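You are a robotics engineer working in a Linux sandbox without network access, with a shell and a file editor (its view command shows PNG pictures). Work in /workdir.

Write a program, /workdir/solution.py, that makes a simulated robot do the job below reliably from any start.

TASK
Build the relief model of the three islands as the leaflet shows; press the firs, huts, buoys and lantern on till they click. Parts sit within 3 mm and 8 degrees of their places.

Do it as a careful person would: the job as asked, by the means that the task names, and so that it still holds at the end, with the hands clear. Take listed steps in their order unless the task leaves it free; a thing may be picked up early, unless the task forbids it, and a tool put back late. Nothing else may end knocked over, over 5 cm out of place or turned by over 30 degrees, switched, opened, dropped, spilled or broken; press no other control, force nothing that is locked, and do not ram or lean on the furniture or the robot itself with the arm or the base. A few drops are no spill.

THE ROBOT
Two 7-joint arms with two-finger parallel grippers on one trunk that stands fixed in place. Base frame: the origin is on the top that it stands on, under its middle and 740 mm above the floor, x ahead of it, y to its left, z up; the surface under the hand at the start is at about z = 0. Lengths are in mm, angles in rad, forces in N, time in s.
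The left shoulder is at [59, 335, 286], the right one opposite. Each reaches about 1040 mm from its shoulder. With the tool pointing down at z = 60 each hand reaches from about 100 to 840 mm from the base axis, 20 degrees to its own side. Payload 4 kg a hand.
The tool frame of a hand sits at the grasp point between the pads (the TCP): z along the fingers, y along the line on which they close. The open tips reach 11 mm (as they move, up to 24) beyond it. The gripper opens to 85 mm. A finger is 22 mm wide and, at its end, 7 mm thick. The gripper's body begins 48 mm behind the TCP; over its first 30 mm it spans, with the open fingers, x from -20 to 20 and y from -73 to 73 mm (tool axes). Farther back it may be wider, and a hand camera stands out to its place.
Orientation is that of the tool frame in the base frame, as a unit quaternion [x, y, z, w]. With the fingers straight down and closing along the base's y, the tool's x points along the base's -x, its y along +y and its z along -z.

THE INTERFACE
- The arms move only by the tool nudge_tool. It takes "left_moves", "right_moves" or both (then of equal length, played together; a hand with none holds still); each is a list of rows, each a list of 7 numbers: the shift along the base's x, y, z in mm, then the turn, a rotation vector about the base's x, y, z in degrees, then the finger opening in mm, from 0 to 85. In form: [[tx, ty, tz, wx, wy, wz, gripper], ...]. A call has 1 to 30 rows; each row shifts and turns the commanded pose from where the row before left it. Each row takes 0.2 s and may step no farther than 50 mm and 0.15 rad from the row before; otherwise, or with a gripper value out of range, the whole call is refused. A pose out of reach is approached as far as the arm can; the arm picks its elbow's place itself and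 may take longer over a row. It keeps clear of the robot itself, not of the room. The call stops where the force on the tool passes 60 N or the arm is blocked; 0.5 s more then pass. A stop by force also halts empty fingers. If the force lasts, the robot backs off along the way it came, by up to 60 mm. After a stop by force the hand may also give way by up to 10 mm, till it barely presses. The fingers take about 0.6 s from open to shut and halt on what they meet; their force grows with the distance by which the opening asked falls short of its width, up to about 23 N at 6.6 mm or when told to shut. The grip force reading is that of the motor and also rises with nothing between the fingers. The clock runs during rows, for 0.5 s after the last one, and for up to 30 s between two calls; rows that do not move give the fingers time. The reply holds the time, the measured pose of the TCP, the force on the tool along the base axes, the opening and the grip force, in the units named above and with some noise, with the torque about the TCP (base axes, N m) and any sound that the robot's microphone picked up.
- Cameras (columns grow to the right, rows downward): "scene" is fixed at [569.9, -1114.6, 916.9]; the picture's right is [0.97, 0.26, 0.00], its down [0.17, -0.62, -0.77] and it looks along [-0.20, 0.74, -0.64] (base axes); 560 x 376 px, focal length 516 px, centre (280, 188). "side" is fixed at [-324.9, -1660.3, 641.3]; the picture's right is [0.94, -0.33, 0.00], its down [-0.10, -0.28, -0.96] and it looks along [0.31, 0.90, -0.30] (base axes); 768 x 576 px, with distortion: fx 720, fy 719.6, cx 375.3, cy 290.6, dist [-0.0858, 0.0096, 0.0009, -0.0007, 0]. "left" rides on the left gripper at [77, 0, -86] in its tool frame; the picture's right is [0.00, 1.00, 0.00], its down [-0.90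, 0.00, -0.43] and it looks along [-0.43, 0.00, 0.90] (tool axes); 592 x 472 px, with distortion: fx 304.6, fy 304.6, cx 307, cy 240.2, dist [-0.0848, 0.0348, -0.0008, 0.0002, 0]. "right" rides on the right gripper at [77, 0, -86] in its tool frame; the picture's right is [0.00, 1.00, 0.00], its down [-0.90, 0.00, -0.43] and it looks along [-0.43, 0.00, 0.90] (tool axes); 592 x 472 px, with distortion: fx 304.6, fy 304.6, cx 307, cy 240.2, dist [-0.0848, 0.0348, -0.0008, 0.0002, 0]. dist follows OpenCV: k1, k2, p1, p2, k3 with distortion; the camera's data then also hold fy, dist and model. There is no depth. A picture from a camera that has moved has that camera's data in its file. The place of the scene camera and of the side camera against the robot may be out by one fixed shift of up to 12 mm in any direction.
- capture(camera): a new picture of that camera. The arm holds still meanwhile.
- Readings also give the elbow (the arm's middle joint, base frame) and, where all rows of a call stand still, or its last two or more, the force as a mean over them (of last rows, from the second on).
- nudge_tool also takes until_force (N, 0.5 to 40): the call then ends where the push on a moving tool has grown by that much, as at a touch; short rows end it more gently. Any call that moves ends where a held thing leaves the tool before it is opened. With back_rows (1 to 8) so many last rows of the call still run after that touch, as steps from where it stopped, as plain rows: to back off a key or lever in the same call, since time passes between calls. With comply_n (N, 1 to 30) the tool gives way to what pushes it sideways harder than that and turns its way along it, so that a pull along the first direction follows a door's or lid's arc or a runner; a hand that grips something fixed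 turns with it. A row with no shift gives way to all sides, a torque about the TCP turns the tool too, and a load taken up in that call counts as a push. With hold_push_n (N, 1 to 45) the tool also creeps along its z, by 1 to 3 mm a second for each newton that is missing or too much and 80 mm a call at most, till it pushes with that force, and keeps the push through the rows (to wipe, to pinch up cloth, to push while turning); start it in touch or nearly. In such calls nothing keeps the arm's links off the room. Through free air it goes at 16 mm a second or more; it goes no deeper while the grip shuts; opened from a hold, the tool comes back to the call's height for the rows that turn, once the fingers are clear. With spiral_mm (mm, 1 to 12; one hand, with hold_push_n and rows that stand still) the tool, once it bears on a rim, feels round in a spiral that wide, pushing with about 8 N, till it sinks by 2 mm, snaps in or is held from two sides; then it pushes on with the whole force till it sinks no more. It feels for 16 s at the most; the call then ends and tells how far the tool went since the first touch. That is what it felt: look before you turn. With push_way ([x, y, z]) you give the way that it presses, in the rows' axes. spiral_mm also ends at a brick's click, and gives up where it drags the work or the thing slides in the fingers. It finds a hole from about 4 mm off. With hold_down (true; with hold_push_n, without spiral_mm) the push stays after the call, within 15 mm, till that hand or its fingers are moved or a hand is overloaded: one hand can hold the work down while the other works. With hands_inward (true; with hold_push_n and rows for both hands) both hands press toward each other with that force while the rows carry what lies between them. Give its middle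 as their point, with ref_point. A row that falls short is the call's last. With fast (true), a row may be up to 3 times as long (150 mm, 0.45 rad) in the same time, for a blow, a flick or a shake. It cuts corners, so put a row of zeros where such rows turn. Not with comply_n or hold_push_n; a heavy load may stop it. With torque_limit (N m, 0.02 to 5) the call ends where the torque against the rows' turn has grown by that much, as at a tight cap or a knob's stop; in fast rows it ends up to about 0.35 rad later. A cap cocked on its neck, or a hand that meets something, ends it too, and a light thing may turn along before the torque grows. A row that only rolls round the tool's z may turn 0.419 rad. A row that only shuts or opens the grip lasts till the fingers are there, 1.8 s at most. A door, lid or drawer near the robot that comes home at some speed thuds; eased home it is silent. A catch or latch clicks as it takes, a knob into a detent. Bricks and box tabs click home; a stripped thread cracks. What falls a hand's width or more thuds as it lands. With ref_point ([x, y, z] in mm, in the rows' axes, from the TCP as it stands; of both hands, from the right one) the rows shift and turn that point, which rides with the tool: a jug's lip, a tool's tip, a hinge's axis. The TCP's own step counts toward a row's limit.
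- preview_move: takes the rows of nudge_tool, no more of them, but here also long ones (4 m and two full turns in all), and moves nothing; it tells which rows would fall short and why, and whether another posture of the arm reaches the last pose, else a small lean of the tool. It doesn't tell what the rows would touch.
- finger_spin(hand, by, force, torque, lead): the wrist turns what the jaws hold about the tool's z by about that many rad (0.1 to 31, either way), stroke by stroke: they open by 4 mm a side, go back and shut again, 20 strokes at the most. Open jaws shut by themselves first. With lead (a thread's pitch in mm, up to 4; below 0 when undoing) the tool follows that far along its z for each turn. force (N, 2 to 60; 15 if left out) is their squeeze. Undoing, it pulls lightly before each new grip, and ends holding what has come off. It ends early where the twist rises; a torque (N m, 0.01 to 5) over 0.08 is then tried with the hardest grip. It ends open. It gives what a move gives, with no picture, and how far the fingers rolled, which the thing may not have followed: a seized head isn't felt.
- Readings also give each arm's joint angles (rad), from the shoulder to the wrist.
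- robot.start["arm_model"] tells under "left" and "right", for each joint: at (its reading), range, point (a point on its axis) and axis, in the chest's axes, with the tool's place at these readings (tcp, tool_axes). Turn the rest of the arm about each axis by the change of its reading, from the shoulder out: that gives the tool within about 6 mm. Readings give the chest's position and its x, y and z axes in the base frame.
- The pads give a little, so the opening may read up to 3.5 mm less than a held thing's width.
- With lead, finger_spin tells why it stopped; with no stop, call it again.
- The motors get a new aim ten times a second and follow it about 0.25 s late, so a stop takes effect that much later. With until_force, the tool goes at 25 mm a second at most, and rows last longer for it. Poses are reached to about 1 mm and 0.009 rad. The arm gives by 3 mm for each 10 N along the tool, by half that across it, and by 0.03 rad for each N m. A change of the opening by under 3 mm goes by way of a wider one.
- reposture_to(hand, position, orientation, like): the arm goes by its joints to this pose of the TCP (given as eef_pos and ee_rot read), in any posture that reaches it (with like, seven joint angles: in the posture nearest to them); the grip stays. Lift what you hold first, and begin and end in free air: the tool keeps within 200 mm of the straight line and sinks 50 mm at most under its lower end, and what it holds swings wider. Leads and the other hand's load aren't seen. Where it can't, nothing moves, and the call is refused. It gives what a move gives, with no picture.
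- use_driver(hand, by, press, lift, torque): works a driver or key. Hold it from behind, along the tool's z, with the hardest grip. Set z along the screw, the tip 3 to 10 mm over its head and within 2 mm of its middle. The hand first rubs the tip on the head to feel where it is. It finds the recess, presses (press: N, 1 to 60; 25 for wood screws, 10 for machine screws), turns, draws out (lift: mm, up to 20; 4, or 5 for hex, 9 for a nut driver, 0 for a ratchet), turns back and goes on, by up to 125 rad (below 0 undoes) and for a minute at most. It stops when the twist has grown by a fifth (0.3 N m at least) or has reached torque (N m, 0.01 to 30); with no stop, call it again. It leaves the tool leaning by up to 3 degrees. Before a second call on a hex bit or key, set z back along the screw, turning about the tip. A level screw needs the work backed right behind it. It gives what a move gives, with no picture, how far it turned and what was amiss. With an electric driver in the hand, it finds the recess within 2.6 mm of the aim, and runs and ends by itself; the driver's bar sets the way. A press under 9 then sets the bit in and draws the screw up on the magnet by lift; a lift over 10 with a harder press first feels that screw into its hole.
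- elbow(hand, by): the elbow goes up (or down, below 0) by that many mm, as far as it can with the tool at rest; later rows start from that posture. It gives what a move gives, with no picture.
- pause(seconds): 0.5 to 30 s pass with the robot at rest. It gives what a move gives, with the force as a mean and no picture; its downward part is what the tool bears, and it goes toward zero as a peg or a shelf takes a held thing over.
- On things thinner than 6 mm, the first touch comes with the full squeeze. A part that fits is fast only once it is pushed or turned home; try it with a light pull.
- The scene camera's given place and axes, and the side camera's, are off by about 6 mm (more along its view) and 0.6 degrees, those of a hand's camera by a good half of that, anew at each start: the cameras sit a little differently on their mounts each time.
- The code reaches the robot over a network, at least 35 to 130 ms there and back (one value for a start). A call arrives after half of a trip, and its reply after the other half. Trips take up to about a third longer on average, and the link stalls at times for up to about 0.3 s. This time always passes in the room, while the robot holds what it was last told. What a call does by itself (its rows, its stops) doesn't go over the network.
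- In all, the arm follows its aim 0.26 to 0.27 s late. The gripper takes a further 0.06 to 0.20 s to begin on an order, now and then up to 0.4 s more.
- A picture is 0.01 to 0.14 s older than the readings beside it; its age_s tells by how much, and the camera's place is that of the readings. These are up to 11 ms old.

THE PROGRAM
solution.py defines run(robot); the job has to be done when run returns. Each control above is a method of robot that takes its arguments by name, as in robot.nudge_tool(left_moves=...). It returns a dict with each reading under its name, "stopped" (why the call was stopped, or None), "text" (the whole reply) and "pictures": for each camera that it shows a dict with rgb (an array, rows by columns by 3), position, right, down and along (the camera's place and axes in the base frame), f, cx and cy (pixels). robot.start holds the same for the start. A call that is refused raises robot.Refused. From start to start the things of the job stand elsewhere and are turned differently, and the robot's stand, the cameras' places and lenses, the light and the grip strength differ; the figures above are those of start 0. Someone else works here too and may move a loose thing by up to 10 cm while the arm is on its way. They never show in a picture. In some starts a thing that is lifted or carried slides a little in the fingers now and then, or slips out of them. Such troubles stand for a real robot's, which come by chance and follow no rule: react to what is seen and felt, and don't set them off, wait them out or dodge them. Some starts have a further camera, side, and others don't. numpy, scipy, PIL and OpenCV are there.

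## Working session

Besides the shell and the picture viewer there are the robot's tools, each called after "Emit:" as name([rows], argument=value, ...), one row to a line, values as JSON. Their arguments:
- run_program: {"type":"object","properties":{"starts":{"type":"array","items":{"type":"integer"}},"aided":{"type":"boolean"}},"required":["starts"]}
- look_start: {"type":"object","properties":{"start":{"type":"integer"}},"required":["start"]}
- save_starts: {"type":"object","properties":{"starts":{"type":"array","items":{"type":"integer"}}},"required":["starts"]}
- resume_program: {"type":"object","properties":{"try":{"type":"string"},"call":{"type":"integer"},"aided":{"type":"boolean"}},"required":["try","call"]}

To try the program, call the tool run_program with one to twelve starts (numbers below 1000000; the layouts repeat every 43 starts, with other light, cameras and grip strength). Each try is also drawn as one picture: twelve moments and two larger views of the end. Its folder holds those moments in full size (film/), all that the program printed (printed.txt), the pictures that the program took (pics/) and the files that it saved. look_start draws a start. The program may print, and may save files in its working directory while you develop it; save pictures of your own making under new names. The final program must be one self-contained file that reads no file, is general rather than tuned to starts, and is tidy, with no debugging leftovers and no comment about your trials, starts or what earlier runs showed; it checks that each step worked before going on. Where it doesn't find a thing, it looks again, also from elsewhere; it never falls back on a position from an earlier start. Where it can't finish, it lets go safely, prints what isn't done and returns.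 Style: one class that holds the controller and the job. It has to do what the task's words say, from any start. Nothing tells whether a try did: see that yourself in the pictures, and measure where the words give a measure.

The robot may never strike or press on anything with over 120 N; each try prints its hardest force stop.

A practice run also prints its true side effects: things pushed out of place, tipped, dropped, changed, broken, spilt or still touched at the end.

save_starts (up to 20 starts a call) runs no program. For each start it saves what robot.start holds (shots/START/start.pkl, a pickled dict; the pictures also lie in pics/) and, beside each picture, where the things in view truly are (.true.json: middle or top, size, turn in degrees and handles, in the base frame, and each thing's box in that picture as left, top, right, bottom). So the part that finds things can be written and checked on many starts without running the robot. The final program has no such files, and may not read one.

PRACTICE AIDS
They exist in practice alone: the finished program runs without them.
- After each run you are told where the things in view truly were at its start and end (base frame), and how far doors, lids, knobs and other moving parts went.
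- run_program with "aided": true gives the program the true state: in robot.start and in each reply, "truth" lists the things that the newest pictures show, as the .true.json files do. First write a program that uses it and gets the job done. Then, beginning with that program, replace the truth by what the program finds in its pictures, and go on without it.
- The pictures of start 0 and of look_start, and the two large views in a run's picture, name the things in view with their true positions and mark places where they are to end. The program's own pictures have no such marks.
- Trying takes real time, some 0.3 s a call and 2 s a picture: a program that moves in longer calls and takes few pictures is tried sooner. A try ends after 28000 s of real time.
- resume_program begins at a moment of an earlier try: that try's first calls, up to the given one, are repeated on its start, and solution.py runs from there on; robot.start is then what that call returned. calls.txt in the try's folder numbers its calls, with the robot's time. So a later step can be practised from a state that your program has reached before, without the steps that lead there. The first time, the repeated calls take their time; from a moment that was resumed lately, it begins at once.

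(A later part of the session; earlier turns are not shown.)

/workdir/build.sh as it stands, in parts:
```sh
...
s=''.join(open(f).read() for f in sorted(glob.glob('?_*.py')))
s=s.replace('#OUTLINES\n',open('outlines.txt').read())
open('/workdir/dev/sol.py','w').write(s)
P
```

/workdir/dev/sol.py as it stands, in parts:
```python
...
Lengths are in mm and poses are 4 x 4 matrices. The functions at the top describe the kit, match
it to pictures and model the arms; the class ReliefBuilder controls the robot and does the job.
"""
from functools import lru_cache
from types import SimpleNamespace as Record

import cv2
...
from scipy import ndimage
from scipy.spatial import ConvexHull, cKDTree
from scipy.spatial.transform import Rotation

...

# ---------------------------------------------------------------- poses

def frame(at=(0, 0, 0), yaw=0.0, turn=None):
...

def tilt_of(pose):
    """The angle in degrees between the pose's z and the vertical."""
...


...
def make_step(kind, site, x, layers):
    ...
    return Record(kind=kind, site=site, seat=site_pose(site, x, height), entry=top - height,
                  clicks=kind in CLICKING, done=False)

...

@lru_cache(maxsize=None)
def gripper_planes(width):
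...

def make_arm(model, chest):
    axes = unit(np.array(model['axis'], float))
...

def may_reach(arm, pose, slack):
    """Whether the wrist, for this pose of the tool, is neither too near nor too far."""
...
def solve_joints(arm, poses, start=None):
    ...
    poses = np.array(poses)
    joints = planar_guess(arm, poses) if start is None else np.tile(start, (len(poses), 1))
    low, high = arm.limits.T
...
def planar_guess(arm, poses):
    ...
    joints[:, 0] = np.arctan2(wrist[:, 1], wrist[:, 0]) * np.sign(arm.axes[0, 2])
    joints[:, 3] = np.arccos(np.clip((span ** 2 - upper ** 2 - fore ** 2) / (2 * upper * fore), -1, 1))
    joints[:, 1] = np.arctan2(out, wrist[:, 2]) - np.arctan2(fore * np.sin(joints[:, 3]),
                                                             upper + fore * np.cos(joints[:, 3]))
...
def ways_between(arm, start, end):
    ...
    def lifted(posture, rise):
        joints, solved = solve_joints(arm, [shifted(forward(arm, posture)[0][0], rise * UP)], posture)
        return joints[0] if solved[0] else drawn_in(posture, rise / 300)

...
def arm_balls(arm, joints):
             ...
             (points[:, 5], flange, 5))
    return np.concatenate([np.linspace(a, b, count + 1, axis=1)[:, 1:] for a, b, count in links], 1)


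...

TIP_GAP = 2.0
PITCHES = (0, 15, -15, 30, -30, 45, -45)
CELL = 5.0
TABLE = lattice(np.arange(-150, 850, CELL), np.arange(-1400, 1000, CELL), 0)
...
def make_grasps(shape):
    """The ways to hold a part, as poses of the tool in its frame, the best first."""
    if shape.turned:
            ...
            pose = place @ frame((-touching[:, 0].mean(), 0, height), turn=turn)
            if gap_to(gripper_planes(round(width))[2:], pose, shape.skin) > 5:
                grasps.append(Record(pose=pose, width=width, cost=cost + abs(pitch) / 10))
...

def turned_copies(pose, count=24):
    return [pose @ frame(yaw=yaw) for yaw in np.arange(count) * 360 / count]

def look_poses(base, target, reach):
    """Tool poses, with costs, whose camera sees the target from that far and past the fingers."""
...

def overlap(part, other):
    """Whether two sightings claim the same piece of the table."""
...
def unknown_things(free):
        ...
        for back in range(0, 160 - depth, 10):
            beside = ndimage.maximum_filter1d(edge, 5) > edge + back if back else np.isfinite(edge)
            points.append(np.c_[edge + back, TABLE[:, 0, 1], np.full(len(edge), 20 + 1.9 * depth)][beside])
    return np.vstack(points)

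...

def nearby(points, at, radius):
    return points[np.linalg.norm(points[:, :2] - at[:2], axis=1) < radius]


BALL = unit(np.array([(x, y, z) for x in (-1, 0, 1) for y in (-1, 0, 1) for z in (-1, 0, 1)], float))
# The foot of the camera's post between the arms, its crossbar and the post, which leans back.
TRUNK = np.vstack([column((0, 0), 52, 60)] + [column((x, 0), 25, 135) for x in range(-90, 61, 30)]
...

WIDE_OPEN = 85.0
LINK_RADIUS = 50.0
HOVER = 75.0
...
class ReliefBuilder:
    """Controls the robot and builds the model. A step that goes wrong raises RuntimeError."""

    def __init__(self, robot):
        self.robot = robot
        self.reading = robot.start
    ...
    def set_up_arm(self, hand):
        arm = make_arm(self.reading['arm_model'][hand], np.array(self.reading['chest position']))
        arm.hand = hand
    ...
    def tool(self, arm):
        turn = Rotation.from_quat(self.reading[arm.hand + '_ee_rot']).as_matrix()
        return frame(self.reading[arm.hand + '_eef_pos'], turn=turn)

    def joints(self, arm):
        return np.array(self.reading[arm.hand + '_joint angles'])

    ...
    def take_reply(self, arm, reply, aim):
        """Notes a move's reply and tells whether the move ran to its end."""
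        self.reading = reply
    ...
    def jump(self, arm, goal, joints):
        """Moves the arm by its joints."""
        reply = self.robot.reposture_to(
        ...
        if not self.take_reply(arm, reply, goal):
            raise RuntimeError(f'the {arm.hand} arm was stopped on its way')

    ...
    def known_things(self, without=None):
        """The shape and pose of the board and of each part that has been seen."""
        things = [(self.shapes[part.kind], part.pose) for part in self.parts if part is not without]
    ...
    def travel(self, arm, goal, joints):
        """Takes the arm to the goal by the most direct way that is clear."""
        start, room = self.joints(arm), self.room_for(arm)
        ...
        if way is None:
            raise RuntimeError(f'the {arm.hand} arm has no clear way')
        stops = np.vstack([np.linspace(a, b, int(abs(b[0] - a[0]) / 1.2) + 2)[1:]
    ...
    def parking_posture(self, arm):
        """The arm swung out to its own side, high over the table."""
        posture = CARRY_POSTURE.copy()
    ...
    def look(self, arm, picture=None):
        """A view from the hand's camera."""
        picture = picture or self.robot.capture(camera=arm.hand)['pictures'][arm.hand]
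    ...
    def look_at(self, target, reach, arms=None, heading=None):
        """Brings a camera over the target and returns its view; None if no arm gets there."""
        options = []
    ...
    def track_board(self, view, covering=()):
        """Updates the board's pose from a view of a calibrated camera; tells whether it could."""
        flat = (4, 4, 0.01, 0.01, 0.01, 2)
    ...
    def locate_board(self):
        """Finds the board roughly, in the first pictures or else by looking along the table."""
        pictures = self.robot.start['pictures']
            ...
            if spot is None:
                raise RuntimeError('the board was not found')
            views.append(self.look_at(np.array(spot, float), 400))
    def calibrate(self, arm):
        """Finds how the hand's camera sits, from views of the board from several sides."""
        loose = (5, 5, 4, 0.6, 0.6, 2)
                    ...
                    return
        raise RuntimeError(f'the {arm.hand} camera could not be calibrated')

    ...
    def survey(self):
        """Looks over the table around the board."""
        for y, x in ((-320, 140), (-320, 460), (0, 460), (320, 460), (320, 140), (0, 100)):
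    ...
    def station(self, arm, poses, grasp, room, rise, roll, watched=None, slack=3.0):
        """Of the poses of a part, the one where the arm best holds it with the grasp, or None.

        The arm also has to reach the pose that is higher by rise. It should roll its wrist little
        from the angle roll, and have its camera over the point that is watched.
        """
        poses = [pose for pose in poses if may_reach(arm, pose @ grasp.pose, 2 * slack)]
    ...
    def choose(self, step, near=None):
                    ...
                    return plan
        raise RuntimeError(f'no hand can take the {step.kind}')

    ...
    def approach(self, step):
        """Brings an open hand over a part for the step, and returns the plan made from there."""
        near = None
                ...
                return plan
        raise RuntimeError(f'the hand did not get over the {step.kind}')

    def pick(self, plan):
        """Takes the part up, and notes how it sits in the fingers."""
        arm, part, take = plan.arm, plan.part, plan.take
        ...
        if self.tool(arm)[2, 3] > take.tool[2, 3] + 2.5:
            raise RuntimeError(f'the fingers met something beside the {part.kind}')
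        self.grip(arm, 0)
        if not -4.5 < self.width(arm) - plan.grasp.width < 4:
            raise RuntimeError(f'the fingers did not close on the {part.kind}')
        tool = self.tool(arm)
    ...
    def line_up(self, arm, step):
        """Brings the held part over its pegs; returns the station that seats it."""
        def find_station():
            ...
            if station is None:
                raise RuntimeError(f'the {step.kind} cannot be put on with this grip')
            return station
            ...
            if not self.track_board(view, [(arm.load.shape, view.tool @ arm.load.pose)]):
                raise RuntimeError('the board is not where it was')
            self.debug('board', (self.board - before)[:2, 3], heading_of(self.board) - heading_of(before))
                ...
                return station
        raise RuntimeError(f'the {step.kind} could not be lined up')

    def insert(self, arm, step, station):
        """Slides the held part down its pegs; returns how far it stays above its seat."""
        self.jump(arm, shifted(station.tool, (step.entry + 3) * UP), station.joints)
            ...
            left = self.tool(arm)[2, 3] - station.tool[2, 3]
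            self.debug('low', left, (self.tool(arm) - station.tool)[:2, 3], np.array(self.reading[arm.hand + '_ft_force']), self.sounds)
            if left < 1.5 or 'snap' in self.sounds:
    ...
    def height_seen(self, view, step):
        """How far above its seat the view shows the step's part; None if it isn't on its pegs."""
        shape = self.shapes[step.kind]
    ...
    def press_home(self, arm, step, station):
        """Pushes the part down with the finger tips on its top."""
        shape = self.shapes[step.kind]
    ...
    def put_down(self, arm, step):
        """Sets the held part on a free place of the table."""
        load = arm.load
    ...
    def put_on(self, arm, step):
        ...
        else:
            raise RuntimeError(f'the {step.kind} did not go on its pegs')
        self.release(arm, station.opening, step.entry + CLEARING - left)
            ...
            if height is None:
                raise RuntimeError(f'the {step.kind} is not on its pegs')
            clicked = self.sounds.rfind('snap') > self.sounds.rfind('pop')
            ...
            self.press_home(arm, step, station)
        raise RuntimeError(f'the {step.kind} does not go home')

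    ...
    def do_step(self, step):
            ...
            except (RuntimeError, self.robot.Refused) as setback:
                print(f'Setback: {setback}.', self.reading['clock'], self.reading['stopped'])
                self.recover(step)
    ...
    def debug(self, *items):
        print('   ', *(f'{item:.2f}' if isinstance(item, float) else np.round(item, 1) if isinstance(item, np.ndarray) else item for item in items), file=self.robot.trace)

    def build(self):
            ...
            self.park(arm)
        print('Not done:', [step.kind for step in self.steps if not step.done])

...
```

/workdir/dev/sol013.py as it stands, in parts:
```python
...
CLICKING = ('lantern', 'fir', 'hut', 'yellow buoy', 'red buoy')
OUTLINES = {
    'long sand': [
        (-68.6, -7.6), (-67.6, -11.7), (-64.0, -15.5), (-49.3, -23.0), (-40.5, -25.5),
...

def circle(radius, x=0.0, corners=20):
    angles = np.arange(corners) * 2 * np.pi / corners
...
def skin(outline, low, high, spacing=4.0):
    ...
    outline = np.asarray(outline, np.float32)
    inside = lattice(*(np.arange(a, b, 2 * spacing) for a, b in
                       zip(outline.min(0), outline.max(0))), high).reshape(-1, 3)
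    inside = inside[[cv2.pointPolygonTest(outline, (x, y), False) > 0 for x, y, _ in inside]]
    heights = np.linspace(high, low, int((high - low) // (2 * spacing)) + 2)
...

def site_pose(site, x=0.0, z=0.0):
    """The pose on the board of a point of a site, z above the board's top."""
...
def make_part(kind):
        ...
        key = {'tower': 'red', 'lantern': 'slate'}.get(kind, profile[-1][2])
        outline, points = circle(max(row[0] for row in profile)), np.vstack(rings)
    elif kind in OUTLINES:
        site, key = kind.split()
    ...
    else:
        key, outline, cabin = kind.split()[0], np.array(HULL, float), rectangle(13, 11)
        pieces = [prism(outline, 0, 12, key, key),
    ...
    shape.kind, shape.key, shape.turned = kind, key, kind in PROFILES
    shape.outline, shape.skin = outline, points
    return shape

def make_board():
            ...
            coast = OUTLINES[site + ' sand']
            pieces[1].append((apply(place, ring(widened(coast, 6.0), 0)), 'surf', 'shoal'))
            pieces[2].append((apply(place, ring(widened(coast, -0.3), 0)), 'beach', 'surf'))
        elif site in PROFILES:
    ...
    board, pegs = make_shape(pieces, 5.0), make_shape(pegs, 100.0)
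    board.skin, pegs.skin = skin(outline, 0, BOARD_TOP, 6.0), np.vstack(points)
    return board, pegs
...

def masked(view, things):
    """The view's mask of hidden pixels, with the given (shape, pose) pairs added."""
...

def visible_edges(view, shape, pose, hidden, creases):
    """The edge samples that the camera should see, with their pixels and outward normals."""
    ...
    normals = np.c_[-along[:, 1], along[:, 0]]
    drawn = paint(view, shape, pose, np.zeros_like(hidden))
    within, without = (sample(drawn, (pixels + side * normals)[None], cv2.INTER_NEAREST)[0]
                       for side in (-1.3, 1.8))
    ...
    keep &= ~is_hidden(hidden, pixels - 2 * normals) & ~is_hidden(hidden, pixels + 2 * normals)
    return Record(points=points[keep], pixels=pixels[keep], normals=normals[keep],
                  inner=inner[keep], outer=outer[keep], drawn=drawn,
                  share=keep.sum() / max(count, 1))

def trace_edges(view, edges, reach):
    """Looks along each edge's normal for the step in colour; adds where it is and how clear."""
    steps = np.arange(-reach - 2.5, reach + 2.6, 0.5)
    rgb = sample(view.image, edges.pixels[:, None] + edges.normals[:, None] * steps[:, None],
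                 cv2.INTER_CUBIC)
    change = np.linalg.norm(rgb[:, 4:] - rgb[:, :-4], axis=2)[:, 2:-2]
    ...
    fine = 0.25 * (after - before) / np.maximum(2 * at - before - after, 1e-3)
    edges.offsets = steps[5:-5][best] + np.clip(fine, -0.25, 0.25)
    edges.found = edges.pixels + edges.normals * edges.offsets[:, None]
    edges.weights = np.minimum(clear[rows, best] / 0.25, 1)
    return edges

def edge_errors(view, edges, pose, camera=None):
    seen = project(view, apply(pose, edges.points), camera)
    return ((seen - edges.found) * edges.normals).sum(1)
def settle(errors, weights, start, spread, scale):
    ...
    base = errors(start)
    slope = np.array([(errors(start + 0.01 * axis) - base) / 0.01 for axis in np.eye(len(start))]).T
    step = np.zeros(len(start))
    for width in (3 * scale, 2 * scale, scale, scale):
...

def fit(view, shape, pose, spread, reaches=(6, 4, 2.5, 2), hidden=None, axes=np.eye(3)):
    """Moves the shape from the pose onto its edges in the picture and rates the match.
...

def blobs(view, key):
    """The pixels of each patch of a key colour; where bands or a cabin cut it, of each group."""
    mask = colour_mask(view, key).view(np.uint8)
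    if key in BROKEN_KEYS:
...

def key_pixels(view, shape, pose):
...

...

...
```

```bash
cd /workdir/src; cp -r /workdir/src /workdir/dev/src013; python3 - <<'P'
import sys,re,textwrap; sys.path.insert(0,'/workdir/dev')
from sol013 import *
out='OUTLINES = {\n'
for k,o in OUTLINES.items():
    o=widened(o,0.3)
    items=[f'({x:.1f},\0{y:.1f})' for x,y in o]
    body=textwrap.fill(', '.join(items)+'],',100,initial_indent=' '*8,subsequent_indent=' '*8).replace('\0',' ').replace('-0.0','0.0')
    out+=f"    '{k}': [\n{body}\n"
out+='}\n'
open('outlines.txt','w').write(out)

s=open('b_kit.py').read()
a=s.index('HULL = '); b=s.index('def circle')
s=s[:a]+'''HULL = [(25.5, 0), (19.2, 4.7), (9, 8.9), (-9, 8.9), (-19.5, 7.2), (-19.5, -7.2), (-9, -8.9),
        (9, -8.9), (19.2, -4.7)]
# Turned parts: radius and height of each ring from the foot up, with the colour above that ring.
PROFILES = {
    'tower': ((13, 0, 'white'), (12, 11, 'red'), (11.2, 22, 'white'), (10.3, 33, 'red'),
              (9.5, 44.3, 'wood')),
    'lantern': ((9.3, 0, 'slate'), (9.4, 2, 'yellow'), (9.2, 12, 'slate'), (10.5, 12, 'slate'),
                (10.2, 13, 'slate'), (0.7, 20.8, 'slate')),
    'fir': ((10.5, 0, 'fir'), (10.4, 10.7, 'fir'), (8.2, 18, 'fir'), (8.6, 18, 'fir'),
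            (5, 27, 'fir'), (5.4, 27, 'fir'), (0.4, 37.4, 'fir')),
    'hut': ((11.6, 0, 'white'), (11.6, 11.8, 'thatch'), (13, 11.8, 'thatch'), (13.2, 13, 'thatch'),
            (0.9, 26.8, 'thatch')),
    'yellow buoy': ((8.3, 0, 'yellow'), (8.1, 11, 'yellow'), (2.9, 20, 'yellow'),
                    (2.9, 24, 'yellow')),
    'red buoy': ((8.3, 0, 'red'), (8.1, 11, 'red'), (2.9, 20, 'red'), (2.9, 24, 'red')),
}


'''+s[b:]
s=s.replace("widened(coast, 6.0)","widened(coast, 5.7)").replace("widened(coast, -0.3)","widened(coast, -0.6)")
s=s.replace("np.array(HULL, float), rectangle(13, 11)","np.array(HULL, float), rectangle(12.1, 10.7, -0.2)")
s=s.replace("""        key, outline, cabin = kind.split()[0], np.array(HULL, float), rectangle(12.1, 10.7, -0.2)
""","""        key, outline = kind.split()[0], np.array(HULL, float)
        cabin = rectangle(12.1, 10.7, -0.2)
""")
s=s.replace("""    inside = lattice(*(np.arange(a, b, 2 * spacing) for a, b in
                       zip(outline.min(0), outline.max(0))), high).reshape(-1, 3)
""","""    inside = lattice(*(np.arange(a, b, spacing) for a, b in
                       zip(outline.min(0), outline.max(0))), high).reshape(-1, 3)
""").replace("skin(outline, 0, BOARD_TOP, 6.0)","skin(outline, 0, BOARD_TOP)")
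s=s.replace('''def site_pose(''','''def dots_on(shape, count=240):
    """Points spread evenly over the shape's faces, with the normal and the colour at each."""
    fans = [(face, shape.centres[face], a, b) for face, ink in enumerate(shape.inks) if ink
            for corners in [shape.vertices[shape.starts[face]:shape.starts[face + 1]]]
            for a, b in zip(corners, np.roll(corners, -1, 0))]
    faces, centres, firsts, seconds = map(np.array, zip(*fans))
    areas = np.cumsum(np.linalg.norm(np.cross(firsts - centres, seconds - centres), axis=1))
    numbers = np.arange(count) + 0.5
    chosen = np.searchsorted(areas, numbers / count * areas[-1])
    out, across = np.sqrt(numbers * 0.618 % 1)[:, None], (numbers * 0.755 % 1)[:, None]
    rim = across * firsts[chosen] + (1 - across) * seconds[chosen]
    return Record(points=out * rim + (1 - out) * centres[chosen],
                  normals=shape.normals[faces[chosen]], inks=np.array(shape.inks)[faces[chosen]])


def site_pose(''')
s=s.replace("""    shape.outline, shape.skin = outline, points
""","""    shape.outline, shape.skin, shape.dots = outline, points, dots_on(shape)
    shape.size = np.linalg.norm(shape.high - shape.low)
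""")
s=s.replace("""        outline, points = circle(max(row[0] for row in profile)), np.vstack(rings)
""","""        outline = circle(max(row[0] for row in profile))
        points = np.vstack(rings + [(low + high) / 2 for low, high in zip(rings, rings[1:])])
""")
open('b_kit.py','w').write(s)

s=open('c_vision.py').read()
a=s.index('def masked('); b=s.index('def visible_edges')
s=s[:a]+'''def painted(view, things):
    """A picture of the (shape, pose) pairs, each drawn over the ones before it."""
    canvas = np.zeros_like(view.hidden)
    for shape, pose in things:
        paint(view, shape, pose, canvas)
    return canvas


def covered(view, things):
    """The same view, in which the (shape, pose) pairs count as hidden."""
    hidden = view.hidden | cv2.dilate(painted(view, things), np.ones((7, 7), np.uint8))
    return Record(**{**vars(view), 'hidden': hidden})


'''+s[b:]
s=s.replace("def visible_edges(view, shape, pose, hidden, creases):","def visible_edges(view, shape, pose, creases):")
s=s.replace("    drawn = paint(view, shape, pose, np.zeros_like(hidden))\n","    drawn, hidden = painted(view, [(shape, pose)]), view.hidden\n")
s=s.replace("""    return Record(points=points[keep], pixels=pixels[keep], normals=normals[keep],
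""","""    return Record(view=view, points=points[keep], pixels=pixels[keep], normals=normals[keep],
""")
s=s.replace("def trace_edges(view, edges, reach):","def trace_edges(edges, reach):")
s=s.replace("""    rgb = sample(view.image, edges.pixels[:, None] + edges.normals[:, None] * steps[:, None],
                 cv2.INTER_CUBIC)""","""    rgb = sample(edges.view.image, edges.pixels[:, None] + edges.normals[:, None] * steps[:, None],
                 cv2.INTER_CUBIC)""")
s=s.replace("""    edges.offsets = steps[5:-5][best] + np.clip(fine, -0.25, 0.25)
    edges.found = edges.pixels + edges.normals * edges.offsets[:, None]
""","""    offsets = steps[5:-5][best] + np.clip(fine, -0.25, 0.25)
    edges.found = edges.pixels + edges.normals * offsets[:, None]
""")
s=s.replace("""def edge_errors(view, edges, pose, camera=None):
    seen = project(view, apply(pose, edges.points), camera)""","""def edge_errors(edges, pose, camera=None):
    seen = project(edges.view, apply(pose, edges.points), camera)""")
s=s.replace("""    slope = np.array([(errors(start + 0.01 * axis) - base) / 0.01 for axis in np.eye(len(start))]).T
""","""    slope = np.array([errors(start + 0.01 * axis) - base for axis in np.eye(len(start))]).T / 0.01
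""")
a=s.index('def fit(')
s=s[:a]+'''def fill_of(edges):
    """How well the picture has the colours that the shape should show between its edges."""
    drawn, view = edges.drawn, edges.view
    core = (cv2.erode(drawn, None) == cv2.dilate(drawn, None)) & (drawn > 1) & (view.hidden == 0)
    every = 1 + core.sum() // 3000
    return likeness(view.image[core][::every], drawn[core][::every] - 1).mean() if core.any() else 0


def fit(views, shape, pose, spread, reaches=(6, 4, 2.5, 2), axes=np.eye(3)):
    """Moves the shape from the pose onto its edges in the views and rates the match.

    spread gives the expected errors of the pose along and about the axes, in mm and degrees.
    """
    def posed(x):
        return pivot @ twist(x) @ inverse(pivot) @ pose

    def errors(x):
        moved = posed(x)
        return np.concatenate([edge_errors(edges, moved) for edges in seen])

    pivot = frame(apply(pose, shape.middle), turn=axes)
    step, spread = np.zeros(6), np.array(spread, float)
    for reach in reaches:
        seen = [visible_edges(view, shape, posed(step), reach < 3) for view in views]
        seen = [trace_edges(edges, reach) for edges in seen if len(edges.points) >= 8]
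        if not seen:
            return Record(shape=shape, pose=pose, middle=pivot[:3, 3], score=0.0, share=0.0)
        weights = np.concatenate([edges.weights for edges in seen])
        step = settle(errors, weights, step, spread, reach / 3)
    close = (weights / (1 + (errors(step) / 0.9) ** 4)).mean()
    return Record(shape=shape, pose=posed(step), middle=apply(posed(step), shape.middle),
                  score=close * np.mean([fill_of(edges) for edges in seen]), edges=seen[0],
                  share=sum(edges.share for edges in seen) / len(views))


def best_of(matches):
    return max(matches, key=lambda match: match.score)


def solve_mount(sightings, board, mount):
    """Fits the board's pose and the camera's pose on the tool to the board's edges in some views.

    Returns both poses and the median error, in pixels, of the worst view.
    """
    def poses(x):
        return board @ frame((x[0], x[1], 0), x[2]), mount @ twist(x[3:])

    def errors(x):
        pose, camera = poses(x)
        return [edge_errors(edges, pose, edges.view.tool @ camera) for edges in sightings]

    weights = np.concatenate([edges.weights for edges in sightings])
    x, spread = np.zeros(9), np.array([20, 20, 5, 3, 3, 3, 0.5, 0.5, 0.5])
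    for scale in (10, 4, 1.5, 0.7, 0.7):
        x = settle(lambda x: np.concatenate(errors(x)), weights, x, spread, scale)
    return (*poses(x), max(np.median(np.abs(error)) for error in errors(x)))
'''
open('c_vision.py','w').write(s)

s=open('d_find.py').read()
s=s.replace('''def blobs(view, key):
    """The pixels of each patch of a key colour; where bands or a cabin cut it, of each group."""
    mask = colour_mask(view, key).view(np.uint8)
''','''def blobs(view, key, within=True):
    """The pixels of each patch of a key colour; where bands or a cabin cut it, of each group."""
    mask = (colour_mask(view, key) & within).view(np.uint8)
''')
a=s.index('def key_pixels'); b=s.index('def table_around')
s=s[:a]+'''def pose_on_blob(view, shape, blob, yaw):
    """The upright pose, turned by yaw, whose key colour covers the blob; None if sizes differ."""
    seen = cast(view, blob.mean(0), shape.middle[2])
    pose = frame(seen, yaw) @ frame(-shape.middle)
    for _ in range(3):
        drawn = (painted(view, [(shape, pose)]) == INK[shape.key] + 1) & (view.hidden == 0)
        if not 0.4 < drawn.sum() / len(blob) < 6.7:
            return None
        error = seen - cast(view, cv2.findNonZero(drawn.view(np.uint8)).mean(0)[0], shape.middle[2])
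        if not np.isfinite(error).all():
            return None
        pose = shifted(pose, error)
        if np.linalg.norm(error) < 3:
            break
    return pose


def fit_resting(view, shape, pose):
    """Fits a part whose height and tilt are known."""
    reach = np.clip(1700 / distance(pose, view.pose), 4, 12)
    spread = (6, 6, 0.01, 0.01, 0.01, 0.01 if shape.turned and pose[2, 2] > 0.99 else 12)
    match = fit([view], shape, pose, spread, (reach, 0.6 * reach, 2.5, 2))
    if 0.2 < match.score < 0.7 and distance(match.pose, pose) > 2:
        match = fit([view], shape, match.pose, spread, (reach, 0.6 * reach, 2.5, 2))
    return match


def match_blob(view, shape, blob):
    """The matches of the shape, upright on the table, to a blob of its key colour."""
    points = cast(view, blob[::1 + len(blob) // 200], shape.middle[2])
    if np.isfinite(points).all() and 0.12 < np.ptp(points, axis=0).max() / shape.size < 1.6:
        for turn in [0] if shape.turned else [0, 180]:
            pose = pose_on_blob(view, shape, blob, long_axis(points) + turn)
            if pose is not None:
                yield fit_resting(view, shape, pose)


'''+s[b:]
s=s.replace("drawn = (paint(view, shape, pose, np.zeros_like(view.hidden)) > 0) & (view.hidden == 0)","drawn = (painted(view, [(shape, pose)]) > 0) & (view.hidden == 0)")
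s=s.replace("yield from match_blob(view, shape, blob, [np.eye(4)])","yield from match_blob(view, shape, blob)")
s=s.replace("""        land = (drawn == INK['beach'] + 1) | (cv2.dilate(drawn, np.ones((7, 7))) > 0) & (drawn == 0)
""","""        land = np.where(drawn, drawn == INK['beach'] + 1, cv2.dilate(drawn, np.ones((7, 7))) > 0)
""").replace("""        _, score, _, (column, row) = cv2.minMaxLoc(cv2.matchTemplate(blue, pattern, cv2.TM_CCORR))
        if score > best[0]:
            best = (score, frame(grid[row + 32, column + 32] * (1, 1, 0), yaw))""","""        _, score, _, (x, y) = cv2.minMaxLoc(cv2.matchTemplate(blue, pattern, cv2.TM_CCORR))
        if score > best[0]:
            best = (score, frame(grid[y + 32, x + 32] * (1, 1, 0), yaw))""")
s+='''

def expected_in(view, things):
    """How well the colour of each pixel is accounted for by the table and the things on it."""
    canvas, table = painted(view, things).astype(int), colour_mask(view, 'table')
    expected = table.astype(np.float32)
    for shift in ((0, 0), (2, 2), (2, -2), (-2, 2), (-2, -2)):
        inks = np.roll(canvas, shift, (0, 1))
        drawn = inks > 0
        expected[drawn] = np.maximum(expected[drawn], likeness(view.image[drawn], inks[drawn] - 1))
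    return expected


def strays(view, shape, things):
    """The places where the view shows the shape's colour although none of the things has it."""
    for blob in blobs(view, shape.key, expected_in(view, things) < 0.5):
        spot = cast(view, blob.mean(0), BOARD_TOP)
        reach = np.linalg.norm(spot - view.pose[:3, 3])
        if reach < SIGHT and 0.012 < len(blob) * (reach / view.focal[0] / shape.size) ** 2 < 1:
            yield spot


def guess_poses(views, shape, things, spot, count=10):
    """Poses near the spot, turned any way, in which the shape covers colours that are amiss.

    Many random poses are rated, and the best of them are improved by ever smaller random steps.
    """
    def rate(turns, places):
        matrices = turns.as_matrix().astype(np.float32).transpose(0, 2, 1)
        points = (dots.points - shape.middle).astype(np.float32) @ matrices
        places[:, 2] = np.maximum(places[:, 2], -points[..., 2].min(1))
        points += places[:, None]
        total = 0
        for view, maps in zip(views, evidence):
            pixels = project(view, points)
            toward = unit(view.pose[:3, 3] - places)
            area = np.maximum(turns.inv().apply(toward) @ dots.normals.T, 0)
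            for ink, image in maps.items():
                own = dots.inks == ink
                total = total + (sample(image, pixels[:, own]) * area[:, own]).sum(1)
        return total

    dots, evidence = shape.dots, []
    for view in views:
        expected = np.maximum(expected_in(view, things), 0.3)
        evidence.append({ink: ((likeness(view.image, ink) - expected) * (view.hidden == 0))
                         .astype(np.float32) for ink in set(dots.inks)})
    random = np.random.default_rng(0)
    turns = Rotation.from_quat(random.normal(size=(8000, 4)))
    places = spot + random.normal(size=(8000, 3)) * (10 + shape.size / 8)
    places[:, 2] = random.uniform(0, 75, 8000)
    kept = np.argsort(-rate(turns, places))[:80]
    for stride in np.geomspace(0.5, 0.04, 16):
        parents = np.repeat(kept, 12)
        steps = stride * random.normal(size=(len(parents), 6))
        steps[::12] = 0
        turns = Rotation.from_rotvec(steps[:, 3:]) * turns[parents]
        places = places[parents] + steps[:, :3] * shape.size / 4
        scores = rate(turns, places)
        kept = np.arange(0, len(parents), 12) + scores.reshape(-1, 12).argmax(1)
    poses = []
    for number in kept[np.argsort(-scores[kept])]:
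        pose = frame(places[number], turn=turns[number].as_matrix()) @ frame(-shape.middle)
        axes = [2] if shape.turned else [0, 2]
        if all(distance(pose, other) > 10 or np.abs(pose - other)[:3, axes].max() > 0.25
               for other in poses):
            poses.append(pose)
    return poses[:count]


def locate(views, shape, things, spot):
    """The best match of a part that lies near the spot in any way."""
    poses = guess_poses(views, shape, things, spot)
    poses += [pose @ frame(shape.middle, turn=spin(np.pi * axis)) @ frame(-shape.middle)
              for pose in poses[:2] for axis in np.eye(3)]
    spread = (5, 5, 5, 15, 15, 15)
    matches = [fit(views, shape, pose, spread, (8, 5, 3, 2)) for pose in poses]
    matches.sort(key=lambda match: -match.score)
    return best_of(fit(views, shape, match.pose, spread, (5, 3, 2, 2)) for match in matches[:4])
'''
open('d_find.py','w').write(s)
P
cd ..; ./build.sh; cd dev; python3 - <<'P'
import re
s=open('vt.py').read()
s=s.replace("e=visible_edges(v,shape,pose,v.hidden if hidden is None else hidden,True)","e=visible_edges(v,shape,pose,True)").replace("trace_edges(v,e,2)","trace_edges(e,2)")
open('vt.py','w').write(s)
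P
cat > t.py <<'P'
import sol013,pickle,sys
from rec import *
L=load('/workdir/runs/013_start3')[:112]
r=Replay(L); b=sol013.ReliefBuilder(r); b.debug=lambda *a:None
V=[]; ts=b.take_stock
def t(view,doubted=None):
    ts(view,doubted); V.append((r.n,view,[(p.kind,p.pose) for p in b.parts]))
b.take_stock=t
try: b.build()
except End: pass
pickle.dump((b.board,[v for v in V if v[0]>35]),open('lean.pkl','wb')); print([v[0] for v in V])
P
python3 t.py
```

```text
Setback: the long sand left the fingers. 102.1 stopped (right hand): the held thing left the tool; the commanded pose is now the measured one
Setback: the long sand was not found. 376.6 None
[11, 11, 11, 11, 14, 16, 18, 20, 22, 24, 28, 38, 40, 42, 44, 46, 48, 51, 55, 58, 61, 66, 71, 77, 81, 86, 89, 94, 99, 105, 111]
```

```bash
cd /workdir/dev; cat > t.py <<'P'
from vt import *
board,V=pickle.load(open('lean.pkl','rb'))
S={k:make_part(k) for k,*_ in STEPS}; bs,ps=make_board()
things=[(bs,board)]+[(S[k],p) for k,p in V[-1][2]]+[(ps,board)]
for n,v,_ in V[:7]:
    t=time.time(); print(n,v.pose[:3,3],[np.round(s[:2]) for s in strays(v,S['long sand'],things)],round(time.time()-t,2))
vs=[V[i][1] for i in (0,1,2)]
t=time.time(); m=locate(vs,S['long sand'],things,np.array([455,-201,18.])); print(time.time()-t,m.score,m.share,m.middle,tilt_of(m.pose))
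save('t',grid([overlay(v,m.shape,m.pose,out=380) for v in vs],3))
P
python3 t.py
```

```text
38 [ 393.8  -228.06  292.04] [array([ 448., -193.])] 0.3
40 [ 312.92 -176.1   291.75] [array([ 457., -189.]), array([ 693., -195.]), array([ 717., -238.])] 0.29
42 [ 269.19 -152.72  291.56] [array([ 461., -210.])] 0.28
44 [ 355.96 -348.55  291.72] [] 0.3
46 [ 440.07 -293.22  274.52] [array([ 464., -263.]), array([ 650., -152.]), array([ 670., -177.]), array([ 666., -299.]), array([ 717., -343.]), array([1022., -282.]), array([ 741., -410.]), array([1052., -284.]), array([1045., -378.]), array([ 921., -598.])] 0.17
48 [ 509.5  -153.11  291.81] [array([ 455., -165.]), array([ 631., -271.]), array([ 710., -130.]), array([ 878., -164.]), array([ 956., -108.]), array([884., -86.])] 0.15
51 [  57.83 -539.73  224.  ] [array([ 473., -176.])] 0.13
11.976924896240234 0.7577275154229068 0.8987854251012145 [ 454.93 -199.28   21.57] 172.25715972804372
```

View /workdir/view/t.png

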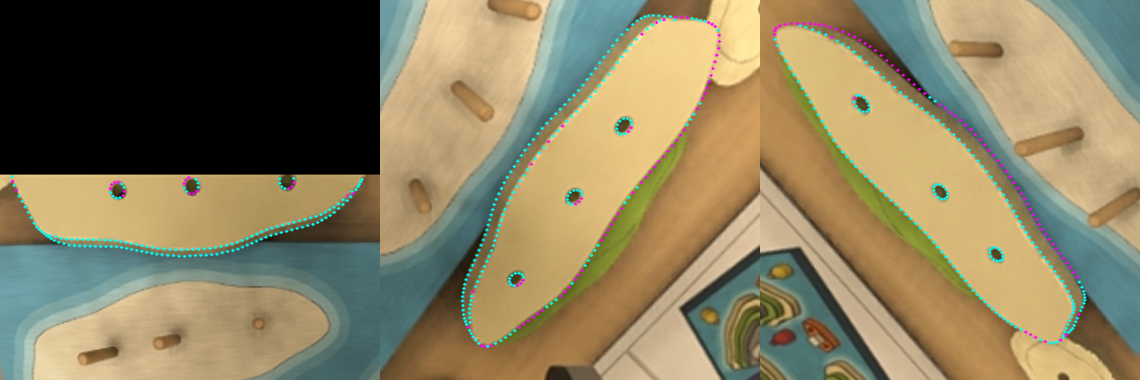

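```bash
cd /workdir/src; python3 - <<'P'
s=open('a_head.py').read()
s=s.replace('''def tilt_of(pose):''','''def between(pose, goal, step=30.0):
    """Poses on the straight way to the goal, at most step and 6 degrees apart."""
    count = int(max(distance(goal, pose) / step, angle_between(goal, pose) / 6)) + 1
    shift, turn = (goal - pose)[:3, 3], spin_vector(goal[:3, :3] @ pose[:3, :3].T)
    return [frame(pose[:3, 3] + share * shift, turn=spin(share * turn) @ pose[:3, :3])
            for share in np.arange(1, count + 1) / count]


def tilt_of(pose):''')
s=s.replace("from functools import lru_cache\n","from functools import lru_cache\nfrom itertools import islice, product\n")
s=s.replace("from scipy.spatial import ConvexHull, cKDTree\n","from scipy.spatial import ConvexHull, cKDTree\n")
open('a_head.py','w').write(s)

s=open('e_arm.py').read()
a=s.index('@lru_cache'); b=s.index('def make_arm')
s=s[:a]+'''def make_hull(solids):
    """The corners and the bounding planes of convex solids and their mirror images in y."""
    planes = [np.unique(ConvexHull(corners).equations.round(4), axis=0) for corners in solids]
    count, corners = max(map(len, planes)), np.vstack(solids)
    return Record(planes=np.array([np.resize(rows, (count, 4)) for rows in planes], np.float32),
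                  corners=np.vstack([corners, corners * (1, -1, 1)]))


@lru_cache(maxsize=None)
def gripper_hull(width, skip=0):
    """The hull of the hand at a whole number of mm of opening, without its first solids."""
    return make_hull(gripper_solids(width)[skip:])


def make_load(shape, pose, width):
    """A part that sits at this pose in the tool's frame."""
    corners = apply(pose, shape.vertices)
    return Record(kind=shape.kind, shape=shape, pose=pose, width=width,
                  hull=make_hull([np.vstack([corners, corners * (1, -1, 1)])]))


def gap_to(hull, pose, points, most=40.0):
    """The least distance from the points to the hull at the pose, if it is under most."""
    local = apply(inverse(pose), points)
    local = local[((local > hull.corners.min(0) - most)
                   & (local < hull.corners.max(0) + most)).all(1)]
    local = np.c_[local, np.ones(len(local))].T.astype(np.float32)
    local[1] = np.abs(local[1])
    return float((hull.planes @ local).max(1).min(initial=most))


def lowest_point(hulls, pose):
    return min((hull.corners @ pose[2, :3]).min() for hull in hulls) + pose[2, 3]


'''+s[b:]
s=s.replace("joints = planar_guess(arm, poses) if start is None else np.tile(start, (len(poses), 1))","joints = planar_guess(arm, poses) if start is None else np.atleast_2d(start)")
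s=s.replace("""    joints[:, 3] = np.arccos(np.clip((span ** 2 - upper ** 2 - fore ** 2) / (2 * upper * fore), -1, 1))
""","""    bend = (span ** 2 - upper ** 2 - fore ** 2) / (2 * upper * fore)
    joints[:, 3] = np.arccos(np.clip(bend, -1, 1))
""")
s=s.replace("""        joints, solved = solve_joints(arm, [shifted(forward(arm, posture)[0][0], rise * UP)], posture)
""","""        joints, solved = solve_joints(arm, [shifted(tool_at(arm, posture), rise * UP)], posture)
""")
s=s.replace('''def may_reach(''','''def tool_at(arm, posture):
    return forward(arm, posture)[0][0]


def may_reach(''')
s=s.replace("""    return np.concatenate([np.linspace(a, b, count + 1, axis=1)[:, 1:] for a, b, count in links], 1)
""","""    return np.hstack([np.linspace(a, b, count + 1, axis=1)[:, 1:] for a, b, count in links])
""")
s=s.rstrip('\n')+'\n'
open('e_arm.py','w').write(s)

s=open('f_plan.py').read()
s='\n'+s.lstrip('\n').replace('# ------','\n# ------',1)
s=s.replace("if gap_to(gripper_planes(round(width))[2:], pose, shape.skin) > 5:","if gap_to(gripper_hull(round(width), 2), pose, shape.skin) > 5:")
s=s.replace('"""The ways to hold a part, as poses of the tool in its frame, the best first."""','"""The ways to hold an upright part, as poses of the tool in its frame, the best first."""')
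s=s.replace('''def turned_copies(''','''def pad_seats(points, size):
    """Where pads that close along y hold a cloud of points firmly.

    Yields the TCP, the opening and how far the finger tips reach over the faces that they press.
    """
    x, y, z = points.T
    for offset in np.arange(-8, 9) * max(size / 18, 2.5):
        inner, outer = np.abs(x - offset) < PAD_HALF - 2.5, np.abs(x - offset) < PAD_HALF + 1
        if not inner.any():
            continue
        depths = z[outer].min() + np.arange(0, 33, 1.5)
        above = z <= depths[:, None]
        high, widest = (np.where(above & strip, y, -1e3).max(1) for strip in (inner, outer))
        low, lowest = (np.where(above & strip, y, 1e3).min(1) for strip in (inner, outer))
        for tip in range(2, len(depths) - 1):
            width = widest[tip + 1] - lowest[tip + 1]
            reach = 1.5 * (high[:tip] - low[:tip] > width - 1.5).sum()
            if 3 <= reach <= 10.5 and 9 < width < WIDE_OPEN - 9:
                yield ((offset, (high[tip] + low[tip]) / 2, depths[tip] - finger_tip(width)),
                       width, reach)


def loose_grasps(shape, pose):
    """The ways to hold a part that lies anyhow, in order of how well they can set it upright."""
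    middle = apply(pose, shape.middle)
    points = apply(pose, np.unique(shape.edges.points.round(1), axis=0)) - middle
    ahead = pose[:3, 2 if shape.turned or abs(pose[2, 0]) > 0.8 else 0]
    grasps = []
    for heading, roll, pitch in product(range(0, 360, 15), ROLLS, PITCHES + (60, 70)):
        turn = Rotation.from_euler('ZXY', (np.degrees(np.arctan2(ahead[1], ahead[0])) + heading,
                                           roll, -pitch), degrees=True).as_matrix() @ DOWNWARD
        across = np.abs(turn[:, 1] @ pose[:3, :3])
        skew = np.degrees(np.arcsin(across[2]) if shape.turned else np.arccos(min(across.max(), 1)))
        if skew > (14 if shape.turned else 32):
            continue
        for tcp, width, reach in pad_seats(points @ turn, shape.size):
            tool = frame(middle + turn @ tcp, turn=turn)
            if lowest_point([gripper_hull(round(width + spare)) for spare in (0, 9)], tool) > 1.5:
                lever = np.linalg.norm((tool[:2, 3] + finger_tip(width) * turn[:2, 2] - middle[:2]))
                grasp = Record(pose=inverse(pose) @ tool, width=width)
                grasp.cost = (skew / 8 + abs(roll) / 12 + abs(pitch) / 30 + lever / 25
                              + max(9 - reach, 0) / 2.5)
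                grasp.outlook = grasp.cost + min((cost for cost, _ in releases(shape, grasp)),
                                                 default=np.inf)
                grasps.append(grasp)
    return [grasp for grasp in sorted(grasps, key=lambda grasp: grasp.outlook)
            if gap_to(gripper_hull(round(grasp.width), 1), grasp.pose, shape.skin) > 3]


def releases(shape, grasp):
    """Poses, with costs, in which a held part can be let go on the table, as upright as may be.

    Where the hand is in the way, the part leans or hangs a little and falls into place.
    """
    safe = 70 if shape.kind in OUTLINES else 20 if shape.turned else 35
    hulls = [gripper_hull(round(min(grasp.width + spare, WIDE_OPEN))) for spare in (0, 16)]
    x, y, z = unit(np.cross(UP, grasp.pose[:3, 2]) + (1e-6, 0, 0))
    cross = np.array([(0, -z, y), (z, 0, -x), (-y, x, 0)])
    for lean in range(0, int(min(185 - tilt_of(grasp.pose), 101)), 10):
        angle = np.radians(lean)
        turn = np.eye(3) + np.sin(angle) * cross + (1 - np.cos(angle)) * cross @ cross
        foot = shape.vertices[np.argmin(shape.vertices @ turn[2])]
        pose = frame(foot * (1, 1, 0) - turn @ foot, turn=turn)
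        drop = max(1.5 - lowest_point(hulls, pose @ grasp.pose), 0)
        if drop < 8:
            yield lean / 12 + 5 * (lean > safe) + drop / 2, shifted(pose, drop * UP)


def turned_copies(''')
s=s.replace("CELL = 5.0","ROLLS = (0, 10, -10, 22, -22, 35, -35)\nCELL = 5.0")
s=s.replace("TIP_GAP = 2.0","WIDE_OPEN = 85.0\nTIP_GAP = 2.0")
a=s.index('def look_poses'); b=s.index('def overlap')
s=s[:a]+'''def look_poses(base, target, reach, slant):
    """Tool poses, with costs, whose camera sees the target from that far and past the fingers."""
    sight = CAMERA_IN_TOOL[:3, 3] + reach * unit(np.array([-slant, 0, 1]))
    across = np.cross(unit((target - base) * (1, 1, 0)), UP)
    for lean, yaw in product((0, 15, -15, 30, -30, 45), range(0, 360, 30)):
        turn = spin(across * np.radians(lean)) @ frame(yaw=yaw)[:3, :3] @ DOWNWARD
        yield abs(lean) / 10, frame(target - turn @ sight, turn=turn)


def bare_table(view, known):
    """The cells of the table that the view shows bare, or hidden only by the known pixels."""
    clean = ndimage.binary_opening(colour_mask(view, 'table') | known, np.ones((3, 3)))
    labels, _ = ndimage.label(clean)
    wide = (np.bincount(labels.ravel()) > 2500)[labels] & clean
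    near = np.linalg.norm(TABLE - view.pose[:3, 3], axis=-1) < SIGHT
    return near & (sample(wide.view(np.uint8), project(view, TABLE), cv2.INTER_NEAREST) > 0)


'''+s[b:]
s=s.replace("""            beside = ndimage.maximum_filter1d(edge, 5) > edge + back if back else np.isfinite(edge)
            points.append(np.c_[edge + back, TABLE[:, 0, 1], np.full(len(edge), 20 + 1.9 * depth)][beside])
""","""            shows = ndimage.maximum_filter1d(edge, 5) > edge + back if back else np.isfinite(edge)
            points.append(ring(np.c_[edge + back, TABLE[:, 0, 1]][shows], 20 + 1.9 * depth))
""")
s=s.replace("""BALL = unit(np.array([(x, y, z) for x in (-1, 0, 1) for y in (-1, 0, 1) for z in (-1, 0, 1)], float))
""","")
s=s.replace("""def nearby(points, at, radius):
    return points[np.linalg.norm(points[:, :2] - at[:2], axis=1) < radius]


""","")
open('f_plan.py','w').write(s)
P
cat > g_builder.py <<'P'


# ---------------------------------------------------------------- the robot and its job

LINK_RADIUS = 50.0
ARM_BERTH = 78.0
HOVER = 75.0
CLEARING = 22.0
ATTEMPTS = 14


class ReliefBuilder:
    """Controls the robot and builds the model.

    A setback raises RuntimeError and is followed by another attempt at the step.
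    """

    def __init__(self, robot):
        self.robot = robot
        self.setbacks = (RuntimeError, robot.Refused)
        self.reading = robot.start
        self.sounds = ''
        self.arms = [self.set_up_arm(hand) for hand in ('right', 'left')]
        self.working = self.arms[0]
        self.shapes = {kind: make_part(kind) for kind in dict.fromkeys(step[0] for step in STEPS)}
        self.grasps = {kind: make_grasps(shape) for kind, shape in self.shapes.items()}
        self.board_shape, self.peg_shape = make_board()
        self.board = None
        self.steps = [make_step(*step) for step in STEPS]
        self.parts = []
        self.last_seen = {}
        self.bare = np.zeros(TABLE.shape[:2], bool)
        self.unknown = None

    def set_up_arm(self, hand):
        arm = make_arm(self.reading['arm_model'][hand], np.array(self.reading['chest position']))
        arm.hand = hand
        arm.aim, arm.opening, arm.load = self.tool(arm), WIDE_OPEN, None
        arm.mount, arm.calibrated, arm.parked = CAMERA_IN_TOOL, False, False
        arm.gains, arm.biases = [], []
        arm.errand, arm.shunned = None, []
        return arm

    # ------------------------------------------------------------ readings and plain moves

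    def tool(self, arm):
        turn = Rotation.from_quat(self.reading[arm.hand + '_ee_rot']).as_matrix()
        return frame(self.reading[arm.hand + '_eef_pos'], turn=turn)

    def joints(self, arm):
        return np.array(self.reading[arm.hand + '_joint angles'])

    def width(self, arm):
        return float(np.clip(self.reading[arm.hand + '_width'], 0, WIDE_OPEN))

    def take_reply(self, arm, reply, aim):
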